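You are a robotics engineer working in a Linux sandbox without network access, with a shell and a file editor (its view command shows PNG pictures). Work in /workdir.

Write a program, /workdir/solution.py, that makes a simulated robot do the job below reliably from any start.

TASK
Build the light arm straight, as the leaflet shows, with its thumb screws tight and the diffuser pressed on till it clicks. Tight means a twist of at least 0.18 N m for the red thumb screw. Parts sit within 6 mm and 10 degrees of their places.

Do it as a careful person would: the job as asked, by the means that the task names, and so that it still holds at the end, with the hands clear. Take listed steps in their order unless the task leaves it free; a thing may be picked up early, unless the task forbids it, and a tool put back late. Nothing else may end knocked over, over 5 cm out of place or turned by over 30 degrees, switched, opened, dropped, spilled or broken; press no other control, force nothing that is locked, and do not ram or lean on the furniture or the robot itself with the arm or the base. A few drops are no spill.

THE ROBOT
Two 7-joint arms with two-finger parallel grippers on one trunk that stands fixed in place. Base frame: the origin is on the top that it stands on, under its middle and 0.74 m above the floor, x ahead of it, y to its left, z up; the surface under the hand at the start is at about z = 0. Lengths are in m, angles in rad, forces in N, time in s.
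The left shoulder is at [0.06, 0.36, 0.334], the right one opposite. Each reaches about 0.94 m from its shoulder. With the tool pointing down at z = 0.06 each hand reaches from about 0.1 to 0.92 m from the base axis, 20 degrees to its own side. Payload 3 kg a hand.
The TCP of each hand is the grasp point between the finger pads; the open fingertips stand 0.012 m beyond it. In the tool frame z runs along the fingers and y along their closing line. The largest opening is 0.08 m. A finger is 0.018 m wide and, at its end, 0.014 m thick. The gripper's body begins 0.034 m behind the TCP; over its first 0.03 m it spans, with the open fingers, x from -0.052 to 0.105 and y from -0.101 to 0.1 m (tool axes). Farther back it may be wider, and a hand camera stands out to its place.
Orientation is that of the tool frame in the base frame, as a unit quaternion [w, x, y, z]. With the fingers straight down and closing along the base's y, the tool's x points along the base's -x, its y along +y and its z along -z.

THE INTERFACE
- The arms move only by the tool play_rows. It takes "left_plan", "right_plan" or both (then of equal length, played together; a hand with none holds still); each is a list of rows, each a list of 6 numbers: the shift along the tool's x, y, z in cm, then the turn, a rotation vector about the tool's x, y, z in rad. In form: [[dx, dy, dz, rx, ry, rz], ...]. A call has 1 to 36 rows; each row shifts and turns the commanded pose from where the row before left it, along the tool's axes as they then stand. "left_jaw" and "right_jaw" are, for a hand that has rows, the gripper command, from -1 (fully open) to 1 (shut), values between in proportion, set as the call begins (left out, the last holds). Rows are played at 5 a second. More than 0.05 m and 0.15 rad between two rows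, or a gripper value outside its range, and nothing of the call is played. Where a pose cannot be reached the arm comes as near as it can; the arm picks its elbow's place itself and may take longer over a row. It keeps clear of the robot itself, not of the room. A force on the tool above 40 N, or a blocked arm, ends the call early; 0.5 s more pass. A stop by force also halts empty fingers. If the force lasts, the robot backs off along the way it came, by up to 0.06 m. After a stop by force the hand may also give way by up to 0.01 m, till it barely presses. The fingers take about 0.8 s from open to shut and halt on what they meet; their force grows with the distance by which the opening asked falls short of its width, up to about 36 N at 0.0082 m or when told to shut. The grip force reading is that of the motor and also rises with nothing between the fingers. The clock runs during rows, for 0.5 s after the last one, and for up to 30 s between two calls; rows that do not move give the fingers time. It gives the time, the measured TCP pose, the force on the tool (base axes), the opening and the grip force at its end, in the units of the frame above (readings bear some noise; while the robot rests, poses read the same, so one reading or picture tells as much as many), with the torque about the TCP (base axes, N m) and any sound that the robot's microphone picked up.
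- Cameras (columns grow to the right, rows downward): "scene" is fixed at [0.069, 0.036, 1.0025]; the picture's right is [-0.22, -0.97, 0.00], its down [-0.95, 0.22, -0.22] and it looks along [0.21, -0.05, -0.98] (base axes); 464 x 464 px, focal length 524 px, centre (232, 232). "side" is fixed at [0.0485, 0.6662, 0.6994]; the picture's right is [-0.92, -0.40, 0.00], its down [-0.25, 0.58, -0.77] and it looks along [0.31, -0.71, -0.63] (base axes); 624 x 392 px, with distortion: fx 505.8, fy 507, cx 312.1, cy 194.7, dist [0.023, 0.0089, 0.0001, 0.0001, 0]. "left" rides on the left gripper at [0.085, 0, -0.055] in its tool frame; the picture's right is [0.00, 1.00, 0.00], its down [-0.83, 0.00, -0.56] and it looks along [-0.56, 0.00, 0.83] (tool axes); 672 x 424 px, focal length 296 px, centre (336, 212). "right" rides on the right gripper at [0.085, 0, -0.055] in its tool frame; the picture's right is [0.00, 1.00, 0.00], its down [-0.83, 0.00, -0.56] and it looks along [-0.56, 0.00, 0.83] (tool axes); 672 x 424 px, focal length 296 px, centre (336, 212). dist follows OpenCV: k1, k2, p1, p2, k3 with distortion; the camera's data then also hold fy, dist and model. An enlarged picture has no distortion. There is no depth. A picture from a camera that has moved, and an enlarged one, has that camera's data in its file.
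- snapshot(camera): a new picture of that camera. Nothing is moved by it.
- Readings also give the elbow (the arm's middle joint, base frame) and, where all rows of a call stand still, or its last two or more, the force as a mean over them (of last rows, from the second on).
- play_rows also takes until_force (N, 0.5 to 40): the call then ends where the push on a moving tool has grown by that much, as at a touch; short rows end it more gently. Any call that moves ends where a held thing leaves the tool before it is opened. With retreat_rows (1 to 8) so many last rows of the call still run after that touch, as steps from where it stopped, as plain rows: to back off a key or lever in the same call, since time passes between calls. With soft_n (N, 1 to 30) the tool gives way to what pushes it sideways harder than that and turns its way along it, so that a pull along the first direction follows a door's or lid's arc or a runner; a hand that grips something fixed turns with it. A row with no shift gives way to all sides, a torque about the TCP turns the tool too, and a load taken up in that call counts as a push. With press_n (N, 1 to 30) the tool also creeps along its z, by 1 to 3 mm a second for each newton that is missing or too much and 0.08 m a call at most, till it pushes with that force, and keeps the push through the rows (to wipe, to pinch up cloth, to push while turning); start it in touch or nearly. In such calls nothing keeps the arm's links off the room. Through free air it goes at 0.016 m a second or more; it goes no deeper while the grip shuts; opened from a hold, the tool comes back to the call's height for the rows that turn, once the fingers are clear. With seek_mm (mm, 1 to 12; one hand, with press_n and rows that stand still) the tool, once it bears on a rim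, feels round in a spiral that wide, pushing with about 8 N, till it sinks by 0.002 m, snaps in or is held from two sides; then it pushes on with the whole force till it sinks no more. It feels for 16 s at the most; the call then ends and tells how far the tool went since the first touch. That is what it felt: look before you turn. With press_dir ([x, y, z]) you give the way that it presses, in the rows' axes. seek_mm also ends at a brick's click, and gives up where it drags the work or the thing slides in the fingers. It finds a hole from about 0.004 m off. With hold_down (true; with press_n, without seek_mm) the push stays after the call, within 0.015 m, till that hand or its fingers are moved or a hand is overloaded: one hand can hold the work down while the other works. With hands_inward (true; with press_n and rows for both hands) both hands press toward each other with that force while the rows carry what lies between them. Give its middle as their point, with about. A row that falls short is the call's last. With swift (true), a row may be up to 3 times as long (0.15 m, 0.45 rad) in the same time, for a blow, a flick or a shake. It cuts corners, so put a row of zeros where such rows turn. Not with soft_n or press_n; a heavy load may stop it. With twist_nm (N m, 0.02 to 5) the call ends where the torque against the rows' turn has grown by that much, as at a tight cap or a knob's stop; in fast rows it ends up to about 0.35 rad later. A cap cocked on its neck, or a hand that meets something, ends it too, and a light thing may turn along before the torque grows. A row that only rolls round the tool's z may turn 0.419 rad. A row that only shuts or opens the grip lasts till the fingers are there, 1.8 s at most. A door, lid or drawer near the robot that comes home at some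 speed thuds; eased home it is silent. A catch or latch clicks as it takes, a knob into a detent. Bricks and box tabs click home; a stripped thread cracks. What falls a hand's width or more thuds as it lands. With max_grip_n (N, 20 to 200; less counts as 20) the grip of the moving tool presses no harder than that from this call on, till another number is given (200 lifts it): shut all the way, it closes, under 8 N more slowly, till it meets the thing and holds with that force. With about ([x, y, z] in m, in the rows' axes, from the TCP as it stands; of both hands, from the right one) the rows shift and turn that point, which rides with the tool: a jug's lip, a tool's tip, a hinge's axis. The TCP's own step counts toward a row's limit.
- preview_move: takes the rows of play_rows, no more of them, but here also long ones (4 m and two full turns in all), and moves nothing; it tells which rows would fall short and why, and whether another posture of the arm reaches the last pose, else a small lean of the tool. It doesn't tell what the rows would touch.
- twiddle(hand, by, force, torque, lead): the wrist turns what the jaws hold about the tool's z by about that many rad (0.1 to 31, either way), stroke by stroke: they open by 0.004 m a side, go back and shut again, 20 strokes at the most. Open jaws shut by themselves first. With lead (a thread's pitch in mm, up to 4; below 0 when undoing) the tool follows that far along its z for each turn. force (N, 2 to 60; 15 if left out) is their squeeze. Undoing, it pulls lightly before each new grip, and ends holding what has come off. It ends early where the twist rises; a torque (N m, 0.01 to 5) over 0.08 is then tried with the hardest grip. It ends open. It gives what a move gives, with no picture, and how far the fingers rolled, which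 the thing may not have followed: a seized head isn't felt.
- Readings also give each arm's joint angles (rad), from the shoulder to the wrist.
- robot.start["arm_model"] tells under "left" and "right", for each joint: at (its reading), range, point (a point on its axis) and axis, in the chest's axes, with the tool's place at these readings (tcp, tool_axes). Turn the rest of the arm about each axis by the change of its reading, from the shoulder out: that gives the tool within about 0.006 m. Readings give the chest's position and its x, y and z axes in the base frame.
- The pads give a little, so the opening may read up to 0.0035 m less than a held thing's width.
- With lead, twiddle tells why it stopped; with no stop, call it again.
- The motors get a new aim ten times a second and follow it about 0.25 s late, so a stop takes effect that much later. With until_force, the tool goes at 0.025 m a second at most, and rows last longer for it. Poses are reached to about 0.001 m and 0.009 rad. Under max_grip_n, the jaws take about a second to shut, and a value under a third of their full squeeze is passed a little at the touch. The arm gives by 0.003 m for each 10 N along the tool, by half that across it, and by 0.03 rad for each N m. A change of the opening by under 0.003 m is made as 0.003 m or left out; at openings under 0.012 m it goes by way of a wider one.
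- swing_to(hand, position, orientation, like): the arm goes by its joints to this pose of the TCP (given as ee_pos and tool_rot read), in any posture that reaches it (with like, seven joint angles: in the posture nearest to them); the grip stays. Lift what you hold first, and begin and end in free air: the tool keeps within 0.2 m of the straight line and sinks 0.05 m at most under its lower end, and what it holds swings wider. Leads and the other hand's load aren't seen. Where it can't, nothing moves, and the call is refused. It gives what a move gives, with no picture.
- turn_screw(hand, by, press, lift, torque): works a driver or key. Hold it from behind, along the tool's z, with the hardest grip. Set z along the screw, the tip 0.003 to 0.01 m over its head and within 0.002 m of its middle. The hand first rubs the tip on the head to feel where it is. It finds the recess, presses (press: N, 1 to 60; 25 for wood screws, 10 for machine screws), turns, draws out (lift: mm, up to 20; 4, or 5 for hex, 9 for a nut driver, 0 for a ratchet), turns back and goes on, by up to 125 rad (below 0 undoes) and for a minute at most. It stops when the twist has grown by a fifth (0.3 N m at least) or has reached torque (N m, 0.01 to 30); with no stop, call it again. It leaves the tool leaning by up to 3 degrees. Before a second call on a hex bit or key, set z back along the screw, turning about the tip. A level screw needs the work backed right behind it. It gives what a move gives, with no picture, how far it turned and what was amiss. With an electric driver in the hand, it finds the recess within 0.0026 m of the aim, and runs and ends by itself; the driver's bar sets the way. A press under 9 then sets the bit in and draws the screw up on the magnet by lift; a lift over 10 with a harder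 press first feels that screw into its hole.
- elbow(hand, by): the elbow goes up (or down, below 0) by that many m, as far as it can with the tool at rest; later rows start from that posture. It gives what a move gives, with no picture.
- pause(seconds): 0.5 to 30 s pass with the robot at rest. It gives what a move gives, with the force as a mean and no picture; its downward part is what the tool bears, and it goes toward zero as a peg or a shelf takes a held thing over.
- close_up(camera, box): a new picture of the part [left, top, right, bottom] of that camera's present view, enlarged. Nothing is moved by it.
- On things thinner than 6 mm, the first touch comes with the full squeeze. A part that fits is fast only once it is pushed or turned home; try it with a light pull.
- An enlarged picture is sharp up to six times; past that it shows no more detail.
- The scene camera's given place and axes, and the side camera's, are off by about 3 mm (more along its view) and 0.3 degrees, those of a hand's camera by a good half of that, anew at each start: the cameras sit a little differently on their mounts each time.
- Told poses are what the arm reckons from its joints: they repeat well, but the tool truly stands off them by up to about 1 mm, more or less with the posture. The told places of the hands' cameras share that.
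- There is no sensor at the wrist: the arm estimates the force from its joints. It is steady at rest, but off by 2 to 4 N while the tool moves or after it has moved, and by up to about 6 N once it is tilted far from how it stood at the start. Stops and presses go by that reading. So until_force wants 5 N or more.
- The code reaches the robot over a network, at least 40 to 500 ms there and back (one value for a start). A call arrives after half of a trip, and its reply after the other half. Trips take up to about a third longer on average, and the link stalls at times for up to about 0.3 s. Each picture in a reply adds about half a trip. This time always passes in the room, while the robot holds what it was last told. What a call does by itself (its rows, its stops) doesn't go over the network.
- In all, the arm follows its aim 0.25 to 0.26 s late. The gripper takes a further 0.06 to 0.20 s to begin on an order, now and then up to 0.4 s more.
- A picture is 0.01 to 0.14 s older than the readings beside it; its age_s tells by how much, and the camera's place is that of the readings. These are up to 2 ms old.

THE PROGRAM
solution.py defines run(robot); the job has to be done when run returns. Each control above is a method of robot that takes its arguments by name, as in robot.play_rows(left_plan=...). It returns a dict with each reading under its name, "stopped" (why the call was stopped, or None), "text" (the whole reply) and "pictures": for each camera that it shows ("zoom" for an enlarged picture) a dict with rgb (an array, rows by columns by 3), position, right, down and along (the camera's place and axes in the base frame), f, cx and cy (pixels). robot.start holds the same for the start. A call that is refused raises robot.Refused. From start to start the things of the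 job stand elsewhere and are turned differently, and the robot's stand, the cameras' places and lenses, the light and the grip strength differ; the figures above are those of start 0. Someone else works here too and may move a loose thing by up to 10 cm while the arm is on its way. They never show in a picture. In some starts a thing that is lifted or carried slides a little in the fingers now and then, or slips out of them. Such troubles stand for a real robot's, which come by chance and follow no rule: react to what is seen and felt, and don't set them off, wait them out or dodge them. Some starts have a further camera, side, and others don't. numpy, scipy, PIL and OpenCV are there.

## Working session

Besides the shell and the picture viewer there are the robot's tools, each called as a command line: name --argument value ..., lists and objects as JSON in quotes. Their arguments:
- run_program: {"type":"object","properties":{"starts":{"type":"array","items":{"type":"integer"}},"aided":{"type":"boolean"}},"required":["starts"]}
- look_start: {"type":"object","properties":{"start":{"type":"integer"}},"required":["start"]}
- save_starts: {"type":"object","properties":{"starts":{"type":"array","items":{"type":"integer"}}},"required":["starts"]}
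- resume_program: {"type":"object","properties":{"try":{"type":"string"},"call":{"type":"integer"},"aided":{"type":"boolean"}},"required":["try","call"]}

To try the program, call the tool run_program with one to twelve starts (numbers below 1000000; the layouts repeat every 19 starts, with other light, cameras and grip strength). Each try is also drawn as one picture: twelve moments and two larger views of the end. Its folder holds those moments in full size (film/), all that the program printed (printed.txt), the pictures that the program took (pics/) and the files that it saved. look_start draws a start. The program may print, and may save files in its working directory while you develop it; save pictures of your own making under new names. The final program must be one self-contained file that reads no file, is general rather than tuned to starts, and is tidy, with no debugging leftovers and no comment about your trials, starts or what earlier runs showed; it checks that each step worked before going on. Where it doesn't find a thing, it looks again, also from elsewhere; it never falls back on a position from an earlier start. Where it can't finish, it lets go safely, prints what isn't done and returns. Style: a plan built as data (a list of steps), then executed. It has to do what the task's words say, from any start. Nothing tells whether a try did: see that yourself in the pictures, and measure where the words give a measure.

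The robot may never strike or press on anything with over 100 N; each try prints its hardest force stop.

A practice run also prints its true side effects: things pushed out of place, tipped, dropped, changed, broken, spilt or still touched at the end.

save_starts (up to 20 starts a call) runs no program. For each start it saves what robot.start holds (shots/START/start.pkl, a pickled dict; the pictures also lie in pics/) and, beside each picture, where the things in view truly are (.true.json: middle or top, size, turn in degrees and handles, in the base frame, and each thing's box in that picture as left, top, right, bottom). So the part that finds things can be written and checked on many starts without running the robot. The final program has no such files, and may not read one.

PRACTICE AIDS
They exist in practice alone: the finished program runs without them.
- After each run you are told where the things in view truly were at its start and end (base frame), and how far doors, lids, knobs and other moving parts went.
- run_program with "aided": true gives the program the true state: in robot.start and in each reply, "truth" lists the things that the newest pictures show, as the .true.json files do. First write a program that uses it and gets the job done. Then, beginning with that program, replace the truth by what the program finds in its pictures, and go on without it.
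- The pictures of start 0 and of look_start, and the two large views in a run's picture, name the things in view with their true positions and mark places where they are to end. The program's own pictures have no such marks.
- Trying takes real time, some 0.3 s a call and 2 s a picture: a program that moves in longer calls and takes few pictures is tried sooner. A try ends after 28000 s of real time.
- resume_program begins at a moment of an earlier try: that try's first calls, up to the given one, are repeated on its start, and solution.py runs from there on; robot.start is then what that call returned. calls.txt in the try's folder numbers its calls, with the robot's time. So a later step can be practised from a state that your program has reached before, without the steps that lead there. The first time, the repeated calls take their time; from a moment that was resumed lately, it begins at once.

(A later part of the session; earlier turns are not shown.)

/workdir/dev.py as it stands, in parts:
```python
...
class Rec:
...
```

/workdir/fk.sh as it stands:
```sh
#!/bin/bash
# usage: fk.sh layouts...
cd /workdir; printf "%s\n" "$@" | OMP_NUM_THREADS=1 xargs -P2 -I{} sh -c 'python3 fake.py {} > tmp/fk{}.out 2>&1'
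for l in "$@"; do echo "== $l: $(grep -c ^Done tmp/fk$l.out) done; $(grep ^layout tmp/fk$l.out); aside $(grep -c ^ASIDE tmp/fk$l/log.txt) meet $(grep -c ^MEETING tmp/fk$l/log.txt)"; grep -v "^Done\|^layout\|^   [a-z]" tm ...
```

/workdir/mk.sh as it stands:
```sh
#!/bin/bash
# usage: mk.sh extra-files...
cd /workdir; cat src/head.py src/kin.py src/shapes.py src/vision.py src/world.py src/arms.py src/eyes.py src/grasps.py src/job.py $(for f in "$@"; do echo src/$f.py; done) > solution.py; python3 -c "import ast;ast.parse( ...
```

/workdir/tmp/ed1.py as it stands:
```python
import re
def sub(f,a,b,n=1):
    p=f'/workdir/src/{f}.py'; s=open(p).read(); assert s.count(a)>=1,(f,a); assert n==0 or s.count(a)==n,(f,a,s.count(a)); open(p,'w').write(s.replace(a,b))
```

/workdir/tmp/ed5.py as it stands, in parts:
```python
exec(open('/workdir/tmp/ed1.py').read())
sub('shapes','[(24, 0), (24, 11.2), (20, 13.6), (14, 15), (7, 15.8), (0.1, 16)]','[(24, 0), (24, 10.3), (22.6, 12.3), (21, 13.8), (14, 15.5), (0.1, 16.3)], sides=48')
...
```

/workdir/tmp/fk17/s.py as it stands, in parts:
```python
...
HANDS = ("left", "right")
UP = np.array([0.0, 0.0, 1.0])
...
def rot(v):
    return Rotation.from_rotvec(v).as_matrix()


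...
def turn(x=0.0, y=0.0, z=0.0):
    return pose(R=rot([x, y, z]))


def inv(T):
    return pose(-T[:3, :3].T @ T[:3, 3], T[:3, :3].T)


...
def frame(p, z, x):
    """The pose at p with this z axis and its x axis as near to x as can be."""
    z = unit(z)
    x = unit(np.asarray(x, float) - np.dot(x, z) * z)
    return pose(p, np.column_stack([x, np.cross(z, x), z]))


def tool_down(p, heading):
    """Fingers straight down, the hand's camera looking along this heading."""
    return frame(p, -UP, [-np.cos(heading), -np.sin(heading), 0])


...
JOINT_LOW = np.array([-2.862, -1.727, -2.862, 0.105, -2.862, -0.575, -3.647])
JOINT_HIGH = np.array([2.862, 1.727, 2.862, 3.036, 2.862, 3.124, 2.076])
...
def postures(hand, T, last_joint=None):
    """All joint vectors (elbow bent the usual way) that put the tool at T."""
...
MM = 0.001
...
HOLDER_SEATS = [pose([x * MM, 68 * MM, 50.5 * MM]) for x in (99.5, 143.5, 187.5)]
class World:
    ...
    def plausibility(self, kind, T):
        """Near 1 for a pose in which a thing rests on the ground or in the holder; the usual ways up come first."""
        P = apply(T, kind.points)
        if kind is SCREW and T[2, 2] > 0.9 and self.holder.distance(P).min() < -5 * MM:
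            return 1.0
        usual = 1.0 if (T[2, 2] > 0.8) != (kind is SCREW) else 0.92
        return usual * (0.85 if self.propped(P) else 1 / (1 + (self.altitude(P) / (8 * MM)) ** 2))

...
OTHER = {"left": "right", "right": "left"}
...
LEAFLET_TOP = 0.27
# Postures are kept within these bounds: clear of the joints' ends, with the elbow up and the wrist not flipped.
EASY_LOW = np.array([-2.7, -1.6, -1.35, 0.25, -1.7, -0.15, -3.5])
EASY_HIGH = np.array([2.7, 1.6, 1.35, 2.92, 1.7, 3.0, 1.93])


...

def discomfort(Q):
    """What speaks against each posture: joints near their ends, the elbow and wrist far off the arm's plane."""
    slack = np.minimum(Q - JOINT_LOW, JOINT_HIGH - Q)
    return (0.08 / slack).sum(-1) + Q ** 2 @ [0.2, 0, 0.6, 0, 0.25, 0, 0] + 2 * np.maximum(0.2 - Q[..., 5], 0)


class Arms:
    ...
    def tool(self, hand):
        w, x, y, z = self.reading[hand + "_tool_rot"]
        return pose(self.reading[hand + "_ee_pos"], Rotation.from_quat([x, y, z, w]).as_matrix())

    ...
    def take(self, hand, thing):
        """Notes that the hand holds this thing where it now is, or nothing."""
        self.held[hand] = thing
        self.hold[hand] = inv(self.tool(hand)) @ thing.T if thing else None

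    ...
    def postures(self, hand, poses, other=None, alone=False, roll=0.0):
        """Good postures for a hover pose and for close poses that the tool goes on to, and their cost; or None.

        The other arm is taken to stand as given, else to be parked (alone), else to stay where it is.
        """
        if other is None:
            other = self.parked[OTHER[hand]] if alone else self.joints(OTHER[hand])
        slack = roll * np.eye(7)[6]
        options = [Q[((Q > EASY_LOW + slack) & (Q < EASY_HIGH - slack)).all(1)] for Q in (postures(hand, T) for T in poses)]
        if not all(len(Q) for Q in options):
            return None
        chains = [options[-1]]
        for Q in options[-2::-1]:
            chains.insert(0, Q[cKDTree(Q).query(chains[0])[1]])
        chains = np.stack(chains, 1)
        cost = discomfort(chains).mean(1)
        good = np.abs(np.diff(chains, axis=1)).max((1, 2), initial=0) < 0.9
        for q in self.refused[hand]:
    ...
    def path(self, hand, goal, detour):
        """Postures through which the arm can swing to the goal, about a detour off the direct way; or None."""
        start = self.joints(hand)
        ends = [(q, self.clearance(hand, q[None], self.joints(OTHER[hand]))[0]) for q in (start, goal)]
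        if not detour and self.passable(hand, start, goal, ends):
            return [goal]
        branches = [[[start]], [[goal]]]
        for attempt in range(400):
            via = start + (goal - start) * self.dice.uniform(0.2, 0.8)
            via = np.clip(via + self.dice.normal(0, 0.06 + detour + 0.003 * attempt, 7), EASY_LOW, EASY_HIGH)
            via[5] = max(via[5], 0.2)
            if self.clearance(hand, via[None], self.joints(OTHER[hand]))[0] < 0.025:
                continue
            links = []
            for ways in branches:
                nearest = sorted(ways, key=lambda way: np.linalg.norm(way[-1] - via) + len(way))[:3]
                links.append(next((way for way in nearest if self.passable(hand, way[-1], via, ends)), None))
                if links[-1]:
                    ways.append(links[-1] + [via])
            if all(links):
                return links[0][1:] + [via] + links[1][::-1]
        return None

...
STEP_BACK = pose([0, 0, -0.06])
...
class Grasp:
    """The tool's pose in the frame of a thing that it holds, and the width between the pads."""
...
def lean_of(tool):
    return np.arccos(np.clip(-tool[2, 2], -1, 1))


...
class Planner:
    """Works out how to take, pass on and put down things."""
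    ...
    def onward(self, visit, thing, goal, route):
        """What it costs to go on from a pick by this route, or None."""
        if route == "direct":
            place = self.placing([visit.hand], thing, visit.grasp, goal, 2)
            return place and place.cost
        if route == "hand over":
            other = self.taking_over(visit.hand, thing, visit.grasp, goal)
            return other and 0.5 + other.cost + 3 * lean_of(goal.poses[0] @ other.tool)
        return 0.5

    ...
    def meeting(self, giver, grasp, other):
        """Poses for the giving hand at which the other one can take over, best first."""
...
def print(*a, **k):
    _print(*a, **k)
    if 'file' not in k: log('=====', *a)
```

```bash
cd /workdir && cat > tmp/p3.py <<'E'
exec(open('/workdir/dev.py').read())
r=Rec('014_start0',20); w=r.world; A=r.arms; pl=Planner(A,w)
for h in HANDS: A.reading[h+'_joint angles']=A.parked[h]
lo,hi=EASY_LOW.copy(),EASY_HIGH.copy()
for spread in (90,120,150,180):
  for giver in HANDS[:1]:
    g=Grasp(frame([0,0,-0.024 if spread<150 else -0.028],rot([0,np.radians(spread),0])@-UP,[1,0,1e-3] if spread!=90 else [0,0,-1]),0.01)
    for sg in (0,1):
      gg=Grasp(g.tool@turn(z=np.pi*sg),0.01)
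      for so in (0,1):
        o=Grasp(tool_down([0,0,0.001],np.pi*so),0.0254)
        for name,(a,b) in dict(new=(lo,hi),old=(JOINT_LOW+.12,JOINT_HIGH-.12)).items():
            EASY_LOW[:],EASY_HIGH[:]=a,b
            M=pl.meeting(giver,gg,o); s=''
            if M:
                give=M[0]; take=give@inv(gg.tool)@o.tool
                f=A.postures(giver,[give],alone=True); t=A.postures(OTHER[giver],[take@STEP_BACK,take],other=f[0][0])
                s='%s %s cost %.2f %.2f z %s x %s'%(np.round(f[0][0],2),np.round(t[0][1],2),f[1],t[1],np.round(give[:3,2],1),np.round(give[:3,0],1))
            print(spread,sg,so,name,len(M),s)
E
OMP_NUM_THREADS=1 python3 tmp/p3.py
```

```text
90 0 0 new 7 [ 0.2   0.19  0.34  2.33  0.98  1.32 -2.51] [ 0.58 -0.23  0.3   2.81 -0.27  0.08  0.46] cost 0.70 0.97 z [-0.7 -0.6 -0.5] x [ 0.4  0.3 -0.9]
90 0 0 old 28 [ 0.2   0.19  0.34  2.33  0.98  1.32 -2.51] [ 0.58 -0.23  0.3   2.81 -0.27  0.08  0.46] cost 0.70 0.97 z [-0.7 -0.6 -0.5] x [ 0.4  0.3 -0.9]
90 0 1 new 7 [ 0.2   0.19  0.34  2.33  0.98  1.32 -2.51] [ 0.69 -0.22  0.17  2.8  -0.43  0.09 -2.57] cost 0.70 1.00 z [-0.7 -0.6 -0.5] x [ 0.4  0.3 -0.9]
90 0 1 old 27 [ 0.2   0.19  0.34  2.33  0.98  1.32 -2.51] [ 0.69 -0.22  0.17  2.8  -0.43  0.09 -2.57] cost 0.70 1.00 z [-0.7 -0.6 -0.5] x [ 0.4  0.3 -0.9]
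90 1 0 new 7 [0.48 0.18 0.06 2.32 1.01 1.36 0.61] [ 0.58 -0.23  0.3   2.81 -0.27  0.08  0.46] cost 0.68 0.97 z [-0.7 -0.6 -0.5] x [-0.4 -0.3  0.9]
90 1 0 old 28 [0.48 0.18 0.06 2.32 1.01 1.36 0.61] [ 0.58 -0.23  0.3   2.81 -0.27  0.08  0.46] cost 0.68 0.97 z [-0.7 -0.6 -0.5] x [-0.4 -0.3  0.9]
90 1 1 new 7 [0.48 0.18 0.06 2.32 1.01 1.36 0.61] [ 0.69 -0.22  0.17  2.8  -0.43  0.09 -2.57] cost 0.68 1.00 z [-0.7 -0.6 -0.5] x [-0.4 -0.3  0.9]
90 1 1 old 27 [0.48 0.18 0.06 2.32 1.01 1.36 0.61] [ 0.69 -0.22  0.17  2.8  -0.43  0.09 -2.57] cost 0.68 1.00 z [-0.7 -0.6 -0.5] x [-0.4 -0.3  0.9]
120 0 0 new 0 
120 0 0 old 22 [0.01 0.37 0.47 2.49 1.45 1.2  0.34] [ 0.36  0.03  0.58  2.56  2.55  0.21 -2.72] cost 1.07 2.34 z [-0.4 -0.9 -0.2] x [-0.1 -0.2  1. ]
120 0 1 new 0 
120 0 1 old 24 [0.16 0.5  0.32 2.22 1.02 1.42 0.46] [ 0.91  0.03 -0.05  2.56 -2.61  0.21 -0.41] cost 0.69 2.51 z [-0.7 -0.6 -0.2] x [-0.2 -0.1  1. ]
120 1 0 new 0 
120 1 0 old 17 [ 0.41  0.13  0.06  2.54  1.49  1.35 -2.66] [ 0.44 -0.21  0.59  2.65  2.05  0.18 -2.06] cost 1.05 1.76 z [-0.4 -0.9 -0.2] x [ 0.1  0.2 -1. ]
120 1 1 new 0 
120 1 1 old 18 [ 0.58  0.08  0.12  2.68  2.03  0.83 -2.75] [0.49 0.04 0.21 2.69 2.01 0.81 0.43] cost 1.68 1.61 z [ 0.  -0.9 -0.5] x [-0.   0.5 -0.9]
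150 0 0 new 0 
150 0 0 old 15 [0.16 0.4  0.28 2.66 1.98 1.47 0.04] [-0.33  0.05  1.05  2.68  1.98  0.74 -2.69] cost 1.55 2.13 z [-0. -1.  0.] x [0. 0. 1.]
150 0 1 new 0 
150 0 1 old 17 [0.02 0.06 0.68 2.68 1.99 0.75 0.43] [0.02 0.39 0.41 2.67 1.96 1.43 0.04] cost 1.81 1.49 z [-0.  -0.8 -0.5] x [-0.  -0.5  0.8]
150 1 0 new 0 
150 1 0 old 9 [ 0.73 -0.18  0.01  2.73  1.84  0.71 -2.45] [ 0.17  0.09  0.3   2.77  2.03  1.46 -2.9 ] cost 1.53 1.69 z [-0.  -0.8 -0.5] x [ 0.   0.5 -0.8]
150 1 1 new 0 
150 1 1 old 11 [ 1.05  0.04 -0.34  2.69  2.    0.79 -2.69] [0.02 0.39 0.41 2.67 1.96 1.43 0.04] cost 1.87 1.49 z [-0.  -0.8 -0.5] x [ 0.   0.5 -0.8]
180 0 0 new 0 
180 0 0 old 14 [ 0.45 -0.13  0.16  2.77  1.99  1.04 -2.66] [0.06 0.33 0.34 2.71 1.96 1.72 0.07] cost 1.67 1.48 z [-0.  -1.  -0.3] x [ 0.   0.3 -1. ]
180 0 1 new 0 
180 0 1 old 16 [0.1  0.34 0.35 2.69 1.98 1.41 0.07] [0.1  0.34 0.35 2.69 1.98 1.41 0.07] cost 1.58 1.50 z [-0. -1. -0.] x [-0. -0.  1.]
180 1 0 new 0 
180 1 0 old 16 [0.1  0.34 0.35 2.69 1.98 1.41 0.07] [0.1  0.34 0.35 2.69 1.98 1.41 0.07] cost 1.58 1.50 z [-0. -1.  0.] x [0. 0. 1.]
180 1 1 new 0 
180 1 1 old 14 [ 0.45 -0.13  0.16  2.77  1.99  1.04 -2.66] [0.06 0.33 0.34 2.71 1.96 1.72 0.07] cost 1.67 1.48 z [-0.  -1.  -0.3] x [ 0.   0.3 -1. ]
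```

```bash
cd /workdir && cat > tmp/ed6.py <<'E'
exec(open('/workdir/tmp/ed1.py').read())
sub('arms','''# Postures are kept within these bounds: clear of the joints' ends, with the elbow up and the wrist not flipped.
EASY_LOW = np.array([-2.7, -1.6, -1.35, 0.25, -1.7, -0.15, -3.5])
EASY_HIGH = np.array([2.7, 1.6, 1.35, 2.92, 1.7, 3.0, 1.93])
''','''EASY_LOW = np.array([-2.7, -1.6, -1.35, 0.25, -2.3, -0.15, -3.5])
EASY_HIGH = np.array([2.7, 1.6, 1.35, 2.92, 2.3, 3.0, 1.93])
''')
sub('arms','''def discomfort(Q):''','''def easy(Q, roll):
    """The postures that are clear of the joints' ends, with the elbow up, the wrist not flipped and room to roll."""
    slack = roll * np.eye(7)[6]
    return Q[((Q > EASY_LOW + slack) & (Q < EASY_HIGH - slack)).all(1) & (Q[:, 5] > np.abs(Q[:, 4]) - 1.3)]


def discomfort(Q):''')
sub('arms','''        slack = roll * np.eye(7)[6]
        options = [Q[((Q > EASY_LOW + slack) & (Q < EASY_HIGH - slack)).all(1)] for Q in (postures(hand, T) for T in poses)]
''','''        options = [easy(postures(hand, T), roll) for T in poses]
''')
sub('arms','via[5] = max(via[5], 0.2)','via[5] = max(via[5], 0.2, abs(via[4]) - 1.2)')
sub('world','''            return 1.0
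        usual''','''            return 1 / (1 + ((T - self.holder.T @ HOLDER_SEATS[0])[2, 3] / (8 * MM)) ** 2)
        usual''')
sub('grasps','''            return other and 0.5 + other.cost + 3 * lean_of(goal.poses[0] @ other.tool)
''','''            if not (other and self.meeting(visit.hand, visit.grasp, other)):
                return None
            return 0.5 + other.cost + 3 * lean_of(goal.poses[0] @ other.tool)
''')
E
python3 tmp/ed6.py && time ./fk.sh 10 12 14 8 && ./mk.sh debug
```

```text
== 10: 12 done; layout 10 sim 965 s, cpu 50 s, 111 views; aside 1 meet 24
      1 Trying to stand the first thumb screw in its joint: the right hand can't come to the left one
== 12: 12 done; layout 12 sim 1008 s, cpu 51 s, 111 views; aside 2 meet 29
      1 !!! FAKE left hits red thumb screw -1.4 t=992
      1 !!! FAKE left hits red thumb screw -2.4 t=992
      1 !!! FAKE left hits red thumb screw -2.7 t=992
      1 !!! FAKE left hits red thumb screw -2.9 t=993
      1 !!! FAKE left hits red thumb screw -2.8 t=993
      1 !!! FAKE left hits red thumb screw -3.0 t=993
      1 !!! FAKE left hits red thumb screw -3.8 t=993
      1 !!! FAKE left hits red thumb screw -4.2 t=993
== 14: 12 done; layout 14 sim 945 s, cpu 43 s, 107 views; aside 1 meet 24
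== 8: 12 done; layout 8 sim 950 s, cpu 48 s, 103 views; aside 1 meet 22
2057 solution.py
real	1m40.968s
user	3m10.144s
sys	0m1.125s
```

```bash
cd /workdir; grep -v pause tmp/fk12/log.txt | grep -B14 -A6 "hits red thumb screw -1.4" | cut -c1-220; echo; grep -v pause tmp/fk10/log.txt | grep -B12 "can't come" | cut -c1-220
```

```text
  view 106 left f 1235
REFIT True white diffuser share 1.00 (1) [ 135.14 -216.93    0.21] yaw 4.99 up [-0.001  0.     1.   ] moved [-0.04  0.08 -0.02] 0.1deg [0.0s cpu]
   982.2 play_rows left {'left_plan': 1} -> [ 136.8 -216.1  115. ] F[0, 0, 0] w 0.0620 gf 0  (0.0s)
   983.5 play_rows left {'left_plan': 4, 'until_force': 10} -> [ 136.7 -216.    16.1] F[0, 0, 0] w 0.0620 gf 0  (0.0s)
   984.2 play_rows left {'left_plan': 1, 'left_jaw': 1.0, 'max_grip_n': 20} -> [ 136.7 -216.    16.1] F[0, 0, 0] w 0.0480 gf 0  (0.0s)
   986.5 play_rows left {'left_plan': 9} -> [ 136.8 -216.1  115. ] F[0, 0, 0] w 0.0480 gf 0  (0.0s)
  view 107 left f 774
HELD True white diffuser share 0.95 (1) [ 135.17 -216.97   98.94] yaw 5.00 up [-0. -0.  1.] moved [ 0.01 -0.   -0.12] 0.0deg hold [ 1.    0.01 16.13] axis [-0.174 -0.    -0.985] [0.0s cpu]
FETCHED left tool [ 316.4 -127.2   38.3] z [-0.15 -0.09 -0.98] y [ 0.53 -0.85 -0.  ] lean 10 open 62 cost 0.42 | grasp [ 1.7  0.7 16.1] z [-0.16 -0.07 -0.98] w 48.5 [2.4s cpu]
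   990.0 swing_to left {} -> [ 316.4 -127.2  115. ] F[0, 0, 0] w 0.0480 gf 0 q[ 0.66  0.38  0.39  2.23  0.06  0.56 -1.61] (0.0s)
  view 108 left f 925
REFIT True video lamp share 0.57 (6) [ 315.14 -128.21    8.27] yaw -112.10 up [ 0. -0.  1.] moved [ 0.35 -0.05  0.02] 0.2deg [0.5s cpu]
  view 109 left f 774
HELD True white diffuser share 0.95 (1) [ 314.83 -128.18   98.94] yaw 7.97 up [ 0. -0.  1.] moved [-0.01 -0.   -0.01] 0.0deg hold [ 0.99  0.01 16.14] axis [-0.174 -0.    -0.985] [0.0s cpu]
===== !!! FAKE left hits red thumb screw -1.4 t=992
===== !!! FAKE left hits red thumb screw -2.4 t=992
===== !!! FAKE left hits red thumb screw -2.7 t=992
   992.1 play_rows left {'left_plan': 3, 'until_force': 10} -> [ 316.7 -127.2   48.3] F[0, 0, 0] w 0.0480 gf 0  (0.0s)
===== !!! FAKE left hits red thumb screw -2.9 t=993
===== !!! FAKE left hits red thumb screw -2.8 t=993
===== !!! FAKE left hits red thumb screw -3.0 t=993

   101.9 play_rows left {'left_plan': 1} -> [255.  -29.5 115. ] F[0, 0, 0] w 0.0240 gf 0  (0.0s)
   103.2 play_rows left {'left_plan': 4, 'until_force': 10} -> [255.  -29.6  36.3] F[0, 0, 0] w 0.0240 gf 0  (0.0s)
   103.9 play_rows left {'left_plan': 1, 'left_jaw': 1.0, 'max_grip_n': 200} -> [255.  -29.6  36.3] F[0, 0, 0] w 0.0099 gf 0  (0.0s)
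   105.8 play_rows left {'left_plan': 7} -> [255.  -29.5 115. ] F[0, 0, 0] w 0.0099 gf 0  (0.0s)
  view 26 left f 618
HELD True red thumb screw share 0.90 (1) [254.96 -29.55  86.91] yaw 0.28 up [-0.001  0.002 -1.   ] moved [ 0.    0.07 -0.09] 0.1deg hold [ 0.08 -0.03 28.09] axis [0.001 0.    1.   ] [0.1s cpu]
MEETING left 8 spread 180 [ 0. -1. -0.] [0.2s cpu]
   109.3 swing_to left {} -> [270.3 -81.2 138.5] F[0, 0, 0] w 0.0099 gf 0 q[ 0.5   0.3   0.39  2.35  1.06  0.93 -0.44] (0.0s)
   112.3 swing_to left {} -> [345.   14.5 150. ] F[0, 0, 0] w 0.0099 gf 0 q[0.1  0.34 0.34 2.69 1.98 1.41 0.07] (0.0s)
  view 27 left f 618
HELD True red thumb screw share 0.98 (1) [345.   -13.54 150.04] yaw 179.96 up [ 0.566 -0.825  0.001] moved [-0. -0. -0.] 0.0deg hold [ 0.08 -0.03 28.09] axis [0.001 0.    1.   ] [0.1s cpu]
   113.5 play_rows right {'right_plan': 1, 'right_jaw': 0.015000000000000124} -> [ 420. -380.  330.] F[0, 0, 0] w 0.0394 gf 0  (0.0s)
===== Trying to stand the first thumb screw in its joint: the right hand can't come to the left one
```

```bash
cd /workdir; ls; wc -l src/*.py; cat mk.sh fk.sh lg.sh
```

```text
b2.py
bundle.py
dev.py
fake.py
fk.sh
lg.sh
mk.sh
mont.py
pics
runs
shots
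solution.py
src
start0
sv.py
t1.py
t2.py
t3.py
t4.py
t5.py
t6.py
t7.py
tmp
   259 src/arms.py
    80 src/base.py
    86 src/debug.py
    16 src/e1.py
    33 src/e2.py
    18 src/e3.py
    38 src/e4.py
     9 src/e5.py
    41 src/e6.py
    27 src/e7.py
    49 src/e8.py
    23 src/e9.py
   229 src/eyes.py
   246 src/grasps.py
    11 src/head.py
   416 src/job.py
   143 src/kin.py
   253 src/shapes.py
    15 src/sw.py
   276 src/vision.py
   138 src/world.py
  2406 total
#!/bin/bash
# usage: mk.sh extra-files...
cd /workdir; cat src/head.py src/kin.py src/shapes.py src/vision.py src/world.py src/arms.py src/eyes.py src/grasps.py src/job.py $(for f in "$@"; do echo src/$f.py; done) > solution.py; python3 -c "import ast;ast.parse(open('solution.py').read())" && wc -l solution.py
#!/bin/bash
# usage: fk.sh layouts...
cd /workdir; printf "%s\n" "$@" | OMP_NUM_THREADS=1 xargs -P2 -I{} sh -c 'python3 fake.py {} > tmp/fk{}.out 2>&1'
for l in "$@"; do echo "== $l: $(grep -c ^Done tmp/fk$l.out) done; $(grep ^layout tmp/fk$l.out); aside $(grep -c ^ASIDE tmp/fk$l/log.txt) meet $(grep -c ^MEETING tmp/fk$l/log.txt)"; grep -v "^Done\|^layout\|^   [a-z]" tmp/fk$l.out | cut -c1-170 | uniq -c | head -${H:-8}; done
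#!/bin/bash
# usage: lg.sh run [from] [to]
grep -v "^ *[0-9.]* pause" runs/$1/log.txt | cut -c1-${W:-210} | sed -n "${2:-1},${3:-10000}p"
```

```bash
cd /workdir; cat src/head.py src/job.py
```

```text
from contextlib import contextmanager
from dataclasses import dataclass
from functools import cached_property
from itertools import product

import cv2
import numpy as np
from scipy.linalg import block_diag
from scipy.spatial import ConvexHull, cKDTree
from scipy.spatial.transform import Rotation



# ---------------------------------------------------------------- handling
def need(condition, complaint, kind=Trouble):
    if not condition:
        raise kind(complaint)


class Handler:
    """Picks things up, passes them on and puts them down."""

    def __init__(self, robot):
        self.world = World()
        self.arms = Arms(robot, self.world)
        self.eyes = Eyes(robot, self.arms, self.world)
        self.planner = Planner(self.arms, self.world)

    def holder_of(self, thing):
        return next((hand for hand in HANDS if self.arms.held[hand] is thing), None)

    def present_grasp(self, hand):
        return Grasp(inv(self.arms.hold[hand]), self.arms.opening(hand) + 0.5 * MM)

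    @contextmanager
    def over(self, hand, tool, roll=0.0):
        """Brings the hand above a pose, and lifts it again whatever happens there."""
        self.arms.use(hand)
        need(self.arms.go(hand, [above(tool), tool], roll), f"the {hand} arm finds no way there")
        try:
            yield
        finally:
            self.arms.line(hand, above(self.arms.aim[hand]), step=0.012)

    def approach(self, hand, tool, slack=0.7 * MM):
        """Moves carefully to a pose where nothing should be in the way."""
        need(not self.arms.line(hand, tool, until_force=10), f"the {hand} hand met something")
        self.arms.settle(hand, tool, slack=slack)

    def lower(self, hand, tool, force):
        """Moves down to a pose or to a touch, and tells how far above the pose the tool ended."""
        self.arms.line(hand, tool, step=0.004, until_force=force)
        return self.arms.tool(hand)[2, 3] - tool[2, 3]

    def grip(self, hand, thing, grasp):
        arms, opening = self.arms, self.arms.opening(hand)
        arms.jaws(hand, 0, max_grip_n=20 if thing.kind is DIFFUSER else 200)
        if not -4 * MM < arms.opening(hand) - grasp.width < 2 * MM:
            arms.jaws(hand, opening)
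            raise Trouble(f"the {hand} hand did not get hold of the {thing.kind.name}")
        thing.T = arms.tool(hand) @ inv(grasp.tool)
        arms.take(hand, thing)

    def release(self, hand, opening):
        self.arms.take(hand, None)
        self.arms.jaws(hand, opening)

    def pick(self, thing, goal):
        """Picks a thing up, unless a last look or a neighbour in the way calls for a new plan."""
        near = [other for other in self.world.loose if thing.distance(other.points).min() < 0.04]
        if not all(other.inspected for other in near):
            self.eyes.inspect(thing)
        visit = self.planner.picking(thing, goal)
        if visit is None:
            others = [other for other in near if other is not thing]
            need(others and goal, f"no hand can get at the {thing.kind.name}")
            return self.set_aside(min(others, key=lambda other: thing.distance(other.points).min()))
        hand, before = visit.hand, thing.T
        with self.over(hand, visit.tool):
            self.arms.jaws(hand, visit.opening)
            need(self.eyes.refit(hand, thing, tilt=(0.05, 0.05, 0.1)) or self.eyes.recognise(hand, thing),
                 f"the {thing.kind.name} is no longer where it was")
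            tool = carried(visit.tool, thing, before)
            if not within(gap(tool, visit.tool), 8 * MM, 0.2) or min(self.planner.room(tool, visit.opening, [thing])) < 0.3 * MM:
                return
            self.arms.line(hand, above(tool))
            self.approach(hand, tool)
            self.grip(hand, thing, Grasp(inv(thing.T) @ carried(before @ visit.grasp.tool, thing, before), visit.grasp.width))
            thing.inspected = False
        need(self.eyes.see_held(hand), f"the {thing.kind.name} sits badly in the {hand} hand")

    def put(self, visit):
        hand = visit.hand
        thing = self.arms.held[hand]
        with self.over(hand, visit.tool):
            before = thing.T
            seen = self.eyes.see_held(hand)
            tool = visit.tool @ inv(self.arms.tool(hand)) @ inv(carried(np.eye(4), thing, before)) @ self.arms.tool(hand)
            self.arms.line(hand, above(tool))
            short = self.lower(hand, moved(tool, -0.7 * MM * UP), 8)
            need(short < (5 if seen else 25) * MM, f"something lies where the {thing.kind.name} should go")
            self.release(hand, visit.opening)

    def put_aside(self, hand):
        visit = self.planner.setting_aside(hand, self.arms.held[hand], self.present_grasp(hand))
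        need(visit, f"there is no free place for the {self.arms.held[hand].kind.name}")
        self.put(visit)

    def set_aside(self, thing):
        for _ in range(3):
            self.pick(thing, None)
            if hand := self.holder_of(thing):
                return self.put_aside(hand)
        raise Trouble(f"the {thing.kind.name} can't be made out")

    def hand_over(self, giver, goal):
        arms, taker, thing = self.arms, OTHER[giver], self.arms.held[giver]
        other = self.planner.taking_over(giver, thing, self.present_grasp(giver), goal)
        arms.use(giver)
        meetings = self.planner.meeting(giver, self.present_grasp(giver), other)
        if not any(arms.go(giver, [give]) for give in meetings[:3]):
            return self.put_aside(giver)
        need(self.eyes.see_held(giver), f"the {thing.kind.name} sits badly in the {giver} hand")
        other = self.planner.taking_over(giver, thing, self.present_grasp(giver), goal)
        need(other, f"the {thing.kind.name} has slid in the {giver} hand")
        tool = thing.T @ other.tool
        arms.jaws(taker, other.width + WIDE)
        need(arms.go(taker, [tool @ STEP_BACK, tool]), f"the {taker} hand can't come to the {giver} one")
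        leaving, way_out = taker, tool @ STEP_BACK
        try:
            for distance in (0.02, 0):
                before = thing.T
                need(self.eyes.see_offered(taker, thing), f"the {taker} hand does not see the {thing.kind.name}")
                tool = carried(tool, thing, before)
                self.approach(taker, tool @ pose([0, 0, -distance]))
            self.grip(taker, thing, Grasp(inv(thing.T) @ tool, other.width))
            leaving, way_out = giver, arms.aim[giver] @ STEP_BACK
            self.release(giver, arms.opening(giver) + WIDE)
        finally:
            arms.line(leaving, way_out, step=0.012)
            arms.park(leaving)
        need(self.eyes.see_held(taker), f"the {thing.kind.name} sits badly in the {taker} hand")

    def fetch(self, thing, goal):
        """Gets a thing into a hand that can bring it to its goal, and tells how that hand does so."""
        for _ in range(10):
            hand = self.holder_of(thing)
            if hand is None:
                self.pick(thing, goal)
            elif visit := self.planner.placing([hand], thing, self.present_grasp(hand), goal):
                return visit
            elif self.planner.taking_over(hand, thing, self.present_grasp(hand), goal):
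                self.hand_over(hand, goal)
            else:
                self.put_aside(hand)
        raise Trouble(f"no grip is found that brings the {thing.kind.name} to its place")

    def make_way(self, kind, poses, tools, opening):
        """Looks round, moves what is in the way of these poses of a part and of the hand, and returns the part to use."""
        world = self.world
        self.eyes.survey()
        line = apply(world.board.T, np.linspace([0, 0, 0], [0.22, 0, 0], 23))
        parts = [thing for thing in world.loose if thing.kind is kind]
        need(parts, f"no {kind.name} is to be found")
        part = min(parts, key=lambda thing: thing.distance(line).min() + 0.1 * self.arms.whim() - bool(self.holder_of(thing)))
        blockers = [thing for thing in world.loose if thing is not part and not self.holder_of(thing) and (
            any(Thing(kind, T).distance(thing.points).min() < 10 * MM for T in poses)
            or any(hand_distance(tool, opening, thing.points) < 2.5 * MM for tool in tools))]
        for hand in HANDS:
            if self.arms.held[hand] and (blockers or self.arms.held[hand] is not part):
                self.put_aside(hand)
        for thing in blockers:
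            self.set_aside(thing)
        return part


# ---------------------------------------------------------------- the job
RUN_UP = 25 * MM
SLIDE_HEIGHT = 20.5 * MM
SCREW_ENTRY = 12 * MM
SHANK = 17 * MM
TORQUE, PITCH = 0.27, 0.8
DIFFUSER_SEAT = 14 * MM
CLICK_FORCES = (32, 38)
KNOB_GRASP = Grasp(tool_down([0, 0, 0.5 * MM], 0), 25.4 * MM)
SLIDER = "left"


def flat(T):
    return pose(T[:3, 3] * [1, 1, 0]) @ turn(z=yaw_of(T))


class Builder(Handler):
    """The steps of the job. Each one checks its own result."""

    def links(self):
        return [thing for thing in self.world.built if thing.kind not in (SCREW, DIFFUSER)]

    def seat(self, base, kind):
        """The pose of a part that is joined to this one and keeps the light arm straight."""
        joint = base.hole(base.kind.fork)[:3, 3] * [1, 1, 0] + BOARD_TOP * UP
        return frame(joint, UP, apply(self.world.board.T, [0.25, 0, 0]) - joint) @ pose([-kind.plug, 0, 0])

    def misfit(self, base, part):
        """How far a part's hinge hole and its heading are from where they should be."""
        seat = Thing(part.kind, self.seat(base, part.kind))
        return gap(flat(seat.hole(part.kind.plug)), flat(part.hole(part.kind.plug)))

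    def steer(self, base, part, lead):
        """Slides the held part on the board till it lies in line, this far out of its seat."""
        arms, seat = self.arms, self.seat(base, part.kind)
        there = flat(seat @ pose([lead, 0, 0])) @ inv(flat(part.T)) @ arms.tool(SLIDER)
        tool = pose([*there[:2, 3], SLIDE_HEIGHT + BOARD_TOP], flat(there @ turn(y=np.pi))[:3, :3]) @ turn(y=np.pi)
        if not arms.line(SLIDER, tool, step=0.003, until_force=15):
            arms.settle(SLIDER, tool, seat[:3, 0], 0.35 * MM)

    def get_ready(self):
        arms = self.arms
        for hand in HANDS:
            arms.shift(hand, max(0, PARKED[hand][2, 3] - arms.tool(hand)[2, 3]) * UP)
        for hand in HANDS:
            arms.park(hand)
        for hand in HANDS:
            self.eyes.calibrate(hand)
        self.eyes.measure_grip(self.eyes.find_board())

    def slide_in(self, kind):
        """Lays an arm or the lamp before the open joint, and slides its prongs in."""
        arms, eyes, base = self.arms, self.eyes, self.links()[-1]
        grasp = Grasp(tool_down([0, 0, SLIDE_HEIGHT], 0), (46 if kind is LAMP else 15.4) * MM)
        lane = [self.seat(base, kind) @ pose([x, 0, 0]) for x in (0, RUN_UP)]
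        part = self.make_way(kind, lane, [T @ grasp.tool for T in lane], grasp.width + WIDE)
        if not self.holder_of(part):
            eyes.inspect(part)
        x, y, z = apply(inv(lane[0]), part.T[:3, 3])
        if not (-3 * MM < x < RUN_UP + 5 * MM and np.hypot(y, z) < 8 * MM and gap(part.T, lane[0])[1] < 0.2):
            self.put(self.fetch(part, Goal(lane[1:], MOST_LEAN)))
        with self.over(SLIDER, moved(flat(part.T), BOARD_TOP * UP) @ grasp.tool):
            opening = grasp.width + (NARROW if kind is LAMP else WIDE)
            arms.jaws(SLIDER, opening)
            need(eyes.refit(SLIDER, part, 4 * MM, (0.004, 0.004, 0.1)), f"the {kind.name} does not lie before the joint")
            need(eyes.refit(SLIDER, base), f"the {base.kind.name} is not in its place")
            tool = moved(flat(part.T), BOARD_TOP * UP) @ grasp.tool
            arms.line(SLIDER, above(tool))
            self.approach(SLIDER, tool, 0.4 * MM)
            self.grip(SLIDER, part, grasp)
            try:
                self.join(base, part)
            finally:
                self.release(SLIDER, opening)
        part.inspected = False
        need(eyes.refit(SLIDER, part) and within(self.misfit(base, part), 1.2 * MM, 0.02),
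             f"the {kind.name} does not sit right in its joint")
        self.world.mount(part)

    def join(self, base, part):
        eyes = self.eyes
        need(eyes.refit(SLIDER, part, 2 * MM), f"the {part.kind.name} sits badly in the hand")
        eyes.refit(SLIDER, base, 1 * MM, (0.002, 0.002, 0.005))
        lead = apply(inv(self.seat(base, part.kind)), part.T[:3, 3])[0]
        self.steer(base, part, lead)
        for _ in range(4):
            self.steer(base, part, 0)
            eyes.refit(SLIDER, part, 2 * MM)
            if within(self.misfit(base, part), 0.6 * MM, 0.01):
                return
        if not within(self.misfit(base, part), 3 * MM, 0.2):
            self.steer(base, part, RUN_UP)
            raise Trouble(f"the {part.kind.name} does not slide into its joint")

    def standing(self, depth):
        """The pose of a screw whose tip is this deep in the last joint."""
        part = self.links()[-1]
        return pose(part.hole(part.kind.plug)[:3, 3] + (SCREW_LENGTH - depth) * UP)

    def check_joint(self, hand):
        base, part = self.links()[-2:]
        need(self.eyes.refit(hand, part), f"the {part.kind.name} is no longer in its joint", Undone)
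        need(self.eyes.refit(hand, base), f"the {base.kind.name} is not in its place")
        need(within(self.misfit(base, part), 1.5 * MM, 0.03), f"the {part.kind.name} has shifted in its joint", Undone)

    def insert(self, kind):
        """Stands a thumb screw in the last joint."""
        arms, poses = self.arms, spun(self.standing(SCREW_ENTRY))
        screw = self.make_way(kind, [], [T @ KNOB_GRASP.tool for T in poses], KNOB_GRASP.width + WIDE)
        visit = self.fetch(screw, Goal(poses, 0.26))
        hand = visit.hand

        def tool_for(depth):
            return frame(self.standing(depth)[:3, 3], UP, screw.T[:3, 0]) @ inv(arms.hold[hand])

        with self.over(hand, visit.tool):
            self.check_joint(hand)
            for aside in (0, 1.2 * MM, -1.2 * MM):
                for height in (15 * MM, 4 * MM):
                    need(self.eyes.see_held(hand), f"the {kind.name} sits badly in the {hand} hand")
                    self.approach(hand, tool_for(-height))
                self.eyes.refit(hand, self.links()[-1], 1.5 * MM)
                arms.settle(hand, tool_for(-4 * MM) @ pose([aside, 0, 0]), slack=0.35 * MM)
                if self.lower(hand, moved(arms.aim[hand], -(SCREW_ENTRY + 5 * MM) * UP), 7) < 4.5 * MM:
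                    self.release(hand, visit.opening)
                    return self.world.mount(screw)
                arms.line(hand, tool_for(-15 * MM))
            raise Trouble(f"the {kind.name} does not go into the joint")

    def tighten(self, kind):
        """Turns the screw in the last joint till it is tight."""
        arms, screw, part = self.arms, self.world.built[-1], self.links()[-1]
        visit = self.planner.placing(HANDS, screw, KNOB_GRASP, Goal(spun(self.standing(SCREW_ENTRY)), 0.1))
        need(visit, f"no hand can get at the {kind.name}")
        hand, reply = visit.hand, {}
        with self.over(hand, visit.tool, roll=0.65):
            arms.jaws(hand, KNOB_GRASP.width + WIDE, max_grip_n=200)
            need(self.eyes.refit(hand, part), f"the {part.kind.name} is not in its place")
            need(self.eyes.refit(hand, screw, 5 * MM, (0.03, 0.03, 0.3)), f"the {kind.name} is not in the joint", Undone)
            top = [*self.standing(0)[:2, 3], screw.T[2, 3] + KNOB_GRASP.tool[2, 3]]
            self.approach(hand, pose(top, visit.tool[:3, :3]))
            for _ in range(4):
                reply = arms.call("twiddle", hand=hand, by=20, torque=TORQUE, lead=PITCH)
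                arms.aim[hand] = arms.tool(hand)
                if reply["stopped"]:
                    break
        need("torque" in (reply["stopped"] or ""), f"the {kind.name} does not get tight")
        screw.T = self.standing(SHANK)
        need(self.eyes.refit(hand, part) and self.eyes.refit(hand, screw, 5 * MM, (0.01, 0.01, 0.3))
             and screw.T[2, 3] - self.standing(SHANK)[2, 3] < 2.5 * MM, f"the {kind.name} is not down on the joint")
        screw.T = frame(self.standing(SHANK)[:3, 3], UP, screw.T[:3, 0])
        self.world.weld()

    def cap(self, kind):
        """Sets the diffuser on the lamp."""
        arms, lamp = self.arms, self.links()[-1]
        poses = spun(lamp.T @ pose(DIFFUSER_SEAT * UP))
        diffuser = self.make_way(kind, poses[:1], [poses[0] @ tool_down([0, 0, 14 * MM], 0)], 48 * MM + WIDE)
        visit = self.fetch(diffuser, Goal(poses, 0.6))
        hand = visit.hand

        def tool_for(height):
            return frame(lamp.T[:3, 3] + (DIFFUSER_SEAT + height) * UP, UP, diffuser.T[:3, 0]) @ inv(arms.hold[hand])

        with self.over(hand, visit.tool):
            need(self.eyes.refit(hand, lamp), f"the {lamp.kind.name} is not in its place")
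            need(self.eyes.see_held(hand), f"the {kind.name} sits badly in the {hand} hand")
            for aside in (0, 1.5 * MM, -1.5 * MM):
                self.approach(hand, tool_for(10 * MM) @ pose([aside, 0, 0]), 0.45 * MM)
                if self.lower(hand, moved(arms.aim[hand], -13 * MM * UP), 8) < 6.5 * MM:
                    self.release(hand, visit.opening)
                    return self.world.mount(diffuser)
                arms.line(hand, tool_for(15 * MM))
            raise Trouble(f"the {kind.name} does not go over the lamp's rim")

    def press(self, kind):
        """Presses the diffuser on till it clicks."""
        arms, diffuser, lamp = self.arms, self.world.built[-1], self.links()[-1]
        fingertips = Grasp(tool_down([0, 0, 28 * MM], 0), 0)
        visit = self.planner.placing(HANDS, diffuser, fingertips, Goal(spun(lamp.T @ pose(DIFFUSER_SEAT * UP)), 0.1))
        need(visit, f"no hand can get at the {kind.name}")
        hand = visit.hand
        with self.over(hand, visit.tool):
            arms.jaws(hand, 0)
            need(self.eyes.refit(hand, diffuser, 3 * MM, (0.05, 0.05, 0.03)), f"the {kind.name} is not on the lamp", Undone)
            tool, before = pose(apply(diffuser.T, fingertips.tool[:3, 3]), visit.tool[:3, :3]), diffuser.T
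            for force in CLICK_FORCES:
                self.approach(hand, moved(tool, 8 * MM * UP))
                self.lower(hand, moved(tool, -17 * MM * UP), force)
                if clicked := "snap" in arms.heard or "click" in arms.heard:
                    break
        seated = self.eyes.refit(hand, diffuser, 3 * MM, (0.05, 0.05, 0.03)) and diffuser.T[2, 2] > 0.998
        sunk = seated and before[2, 3] - diffuser.T[2, 3] > 0.8 * MM
        need(clicked or sunk, f"the {kind.name} does not click on", Undone)

    def recover(self):
        """Makes ready for another try."""
        self.arms.restlessness += 0.5
        for thing in self.world.loose:
            thing.inspected = False

    def withdraw(self):
        """Puts down what is still held and takes the hands clear."""
        for hand in HANDS:
            if self.arms.held[hand]:
                self.put_aside(hand)
        for hand in HANDS:
            self.arms.park(hand)


PLAN = [
    ("find the board and the hand grip", Builder.get_ready),
    ("slide the long blue arm into the grip", Builder.slide_in, BLUE),
    ("stand the first thumb screw in its joint", Builder.insert, SCREW),
    ("tighten the first thumb screw", Builder.tighten, SCREW),
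    ("slide the short gold arm into the blue one", Builder.slide_in, GOLD),
    ("stand the second thumb screw in its joint", Builder.insert, SCREW),
    ("tighten the second thumb screw", Builder.tighten, SCREW),
    ("slide the lamp into the gold arm", Builder.slide_in, LAMP),
    ("stand the third thumb screw in its joint", Builder.insert, SCREW),
    ("tighten the third thumb screw", Builder.tighten, SCREW),
    ("set the diffuser on the lamp", Builder.cap, DIFFUSER),
    ("press the diffuser on till it clicks", Builder.press, DIFFUSER),
]
MOST_TRIES = 8


def run(robot):
    builder, done, tries = Builder(robot), 0, [0] * len(PLAN)
    while done < len(PLAN) and tries[done] < MOST_TRIES:
        words, action, *arguments = PLAN[done]
        try:
            action(builder, *arguments)
            print("Done:", words)
            done += 1
            builder.arms.start_afresh()
        except (Trouble, robot.Refused) as trouble:
            print(f"Trying to {words}: {trouble}")
            tries[done] += 1
            if isinstance(trouble, Undone):
                builder.world.unmount()
                done -= 1
            builder.recover()
    for _ in range(3):
        try:
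            builder.withdraw()
            break
        except (Trouble, robot.Refused) as trouble:
            print("Trying to take the hands clear:", trouble)
    for words, *_ in PLAN[done:]:
        print("Not done:", words)
```

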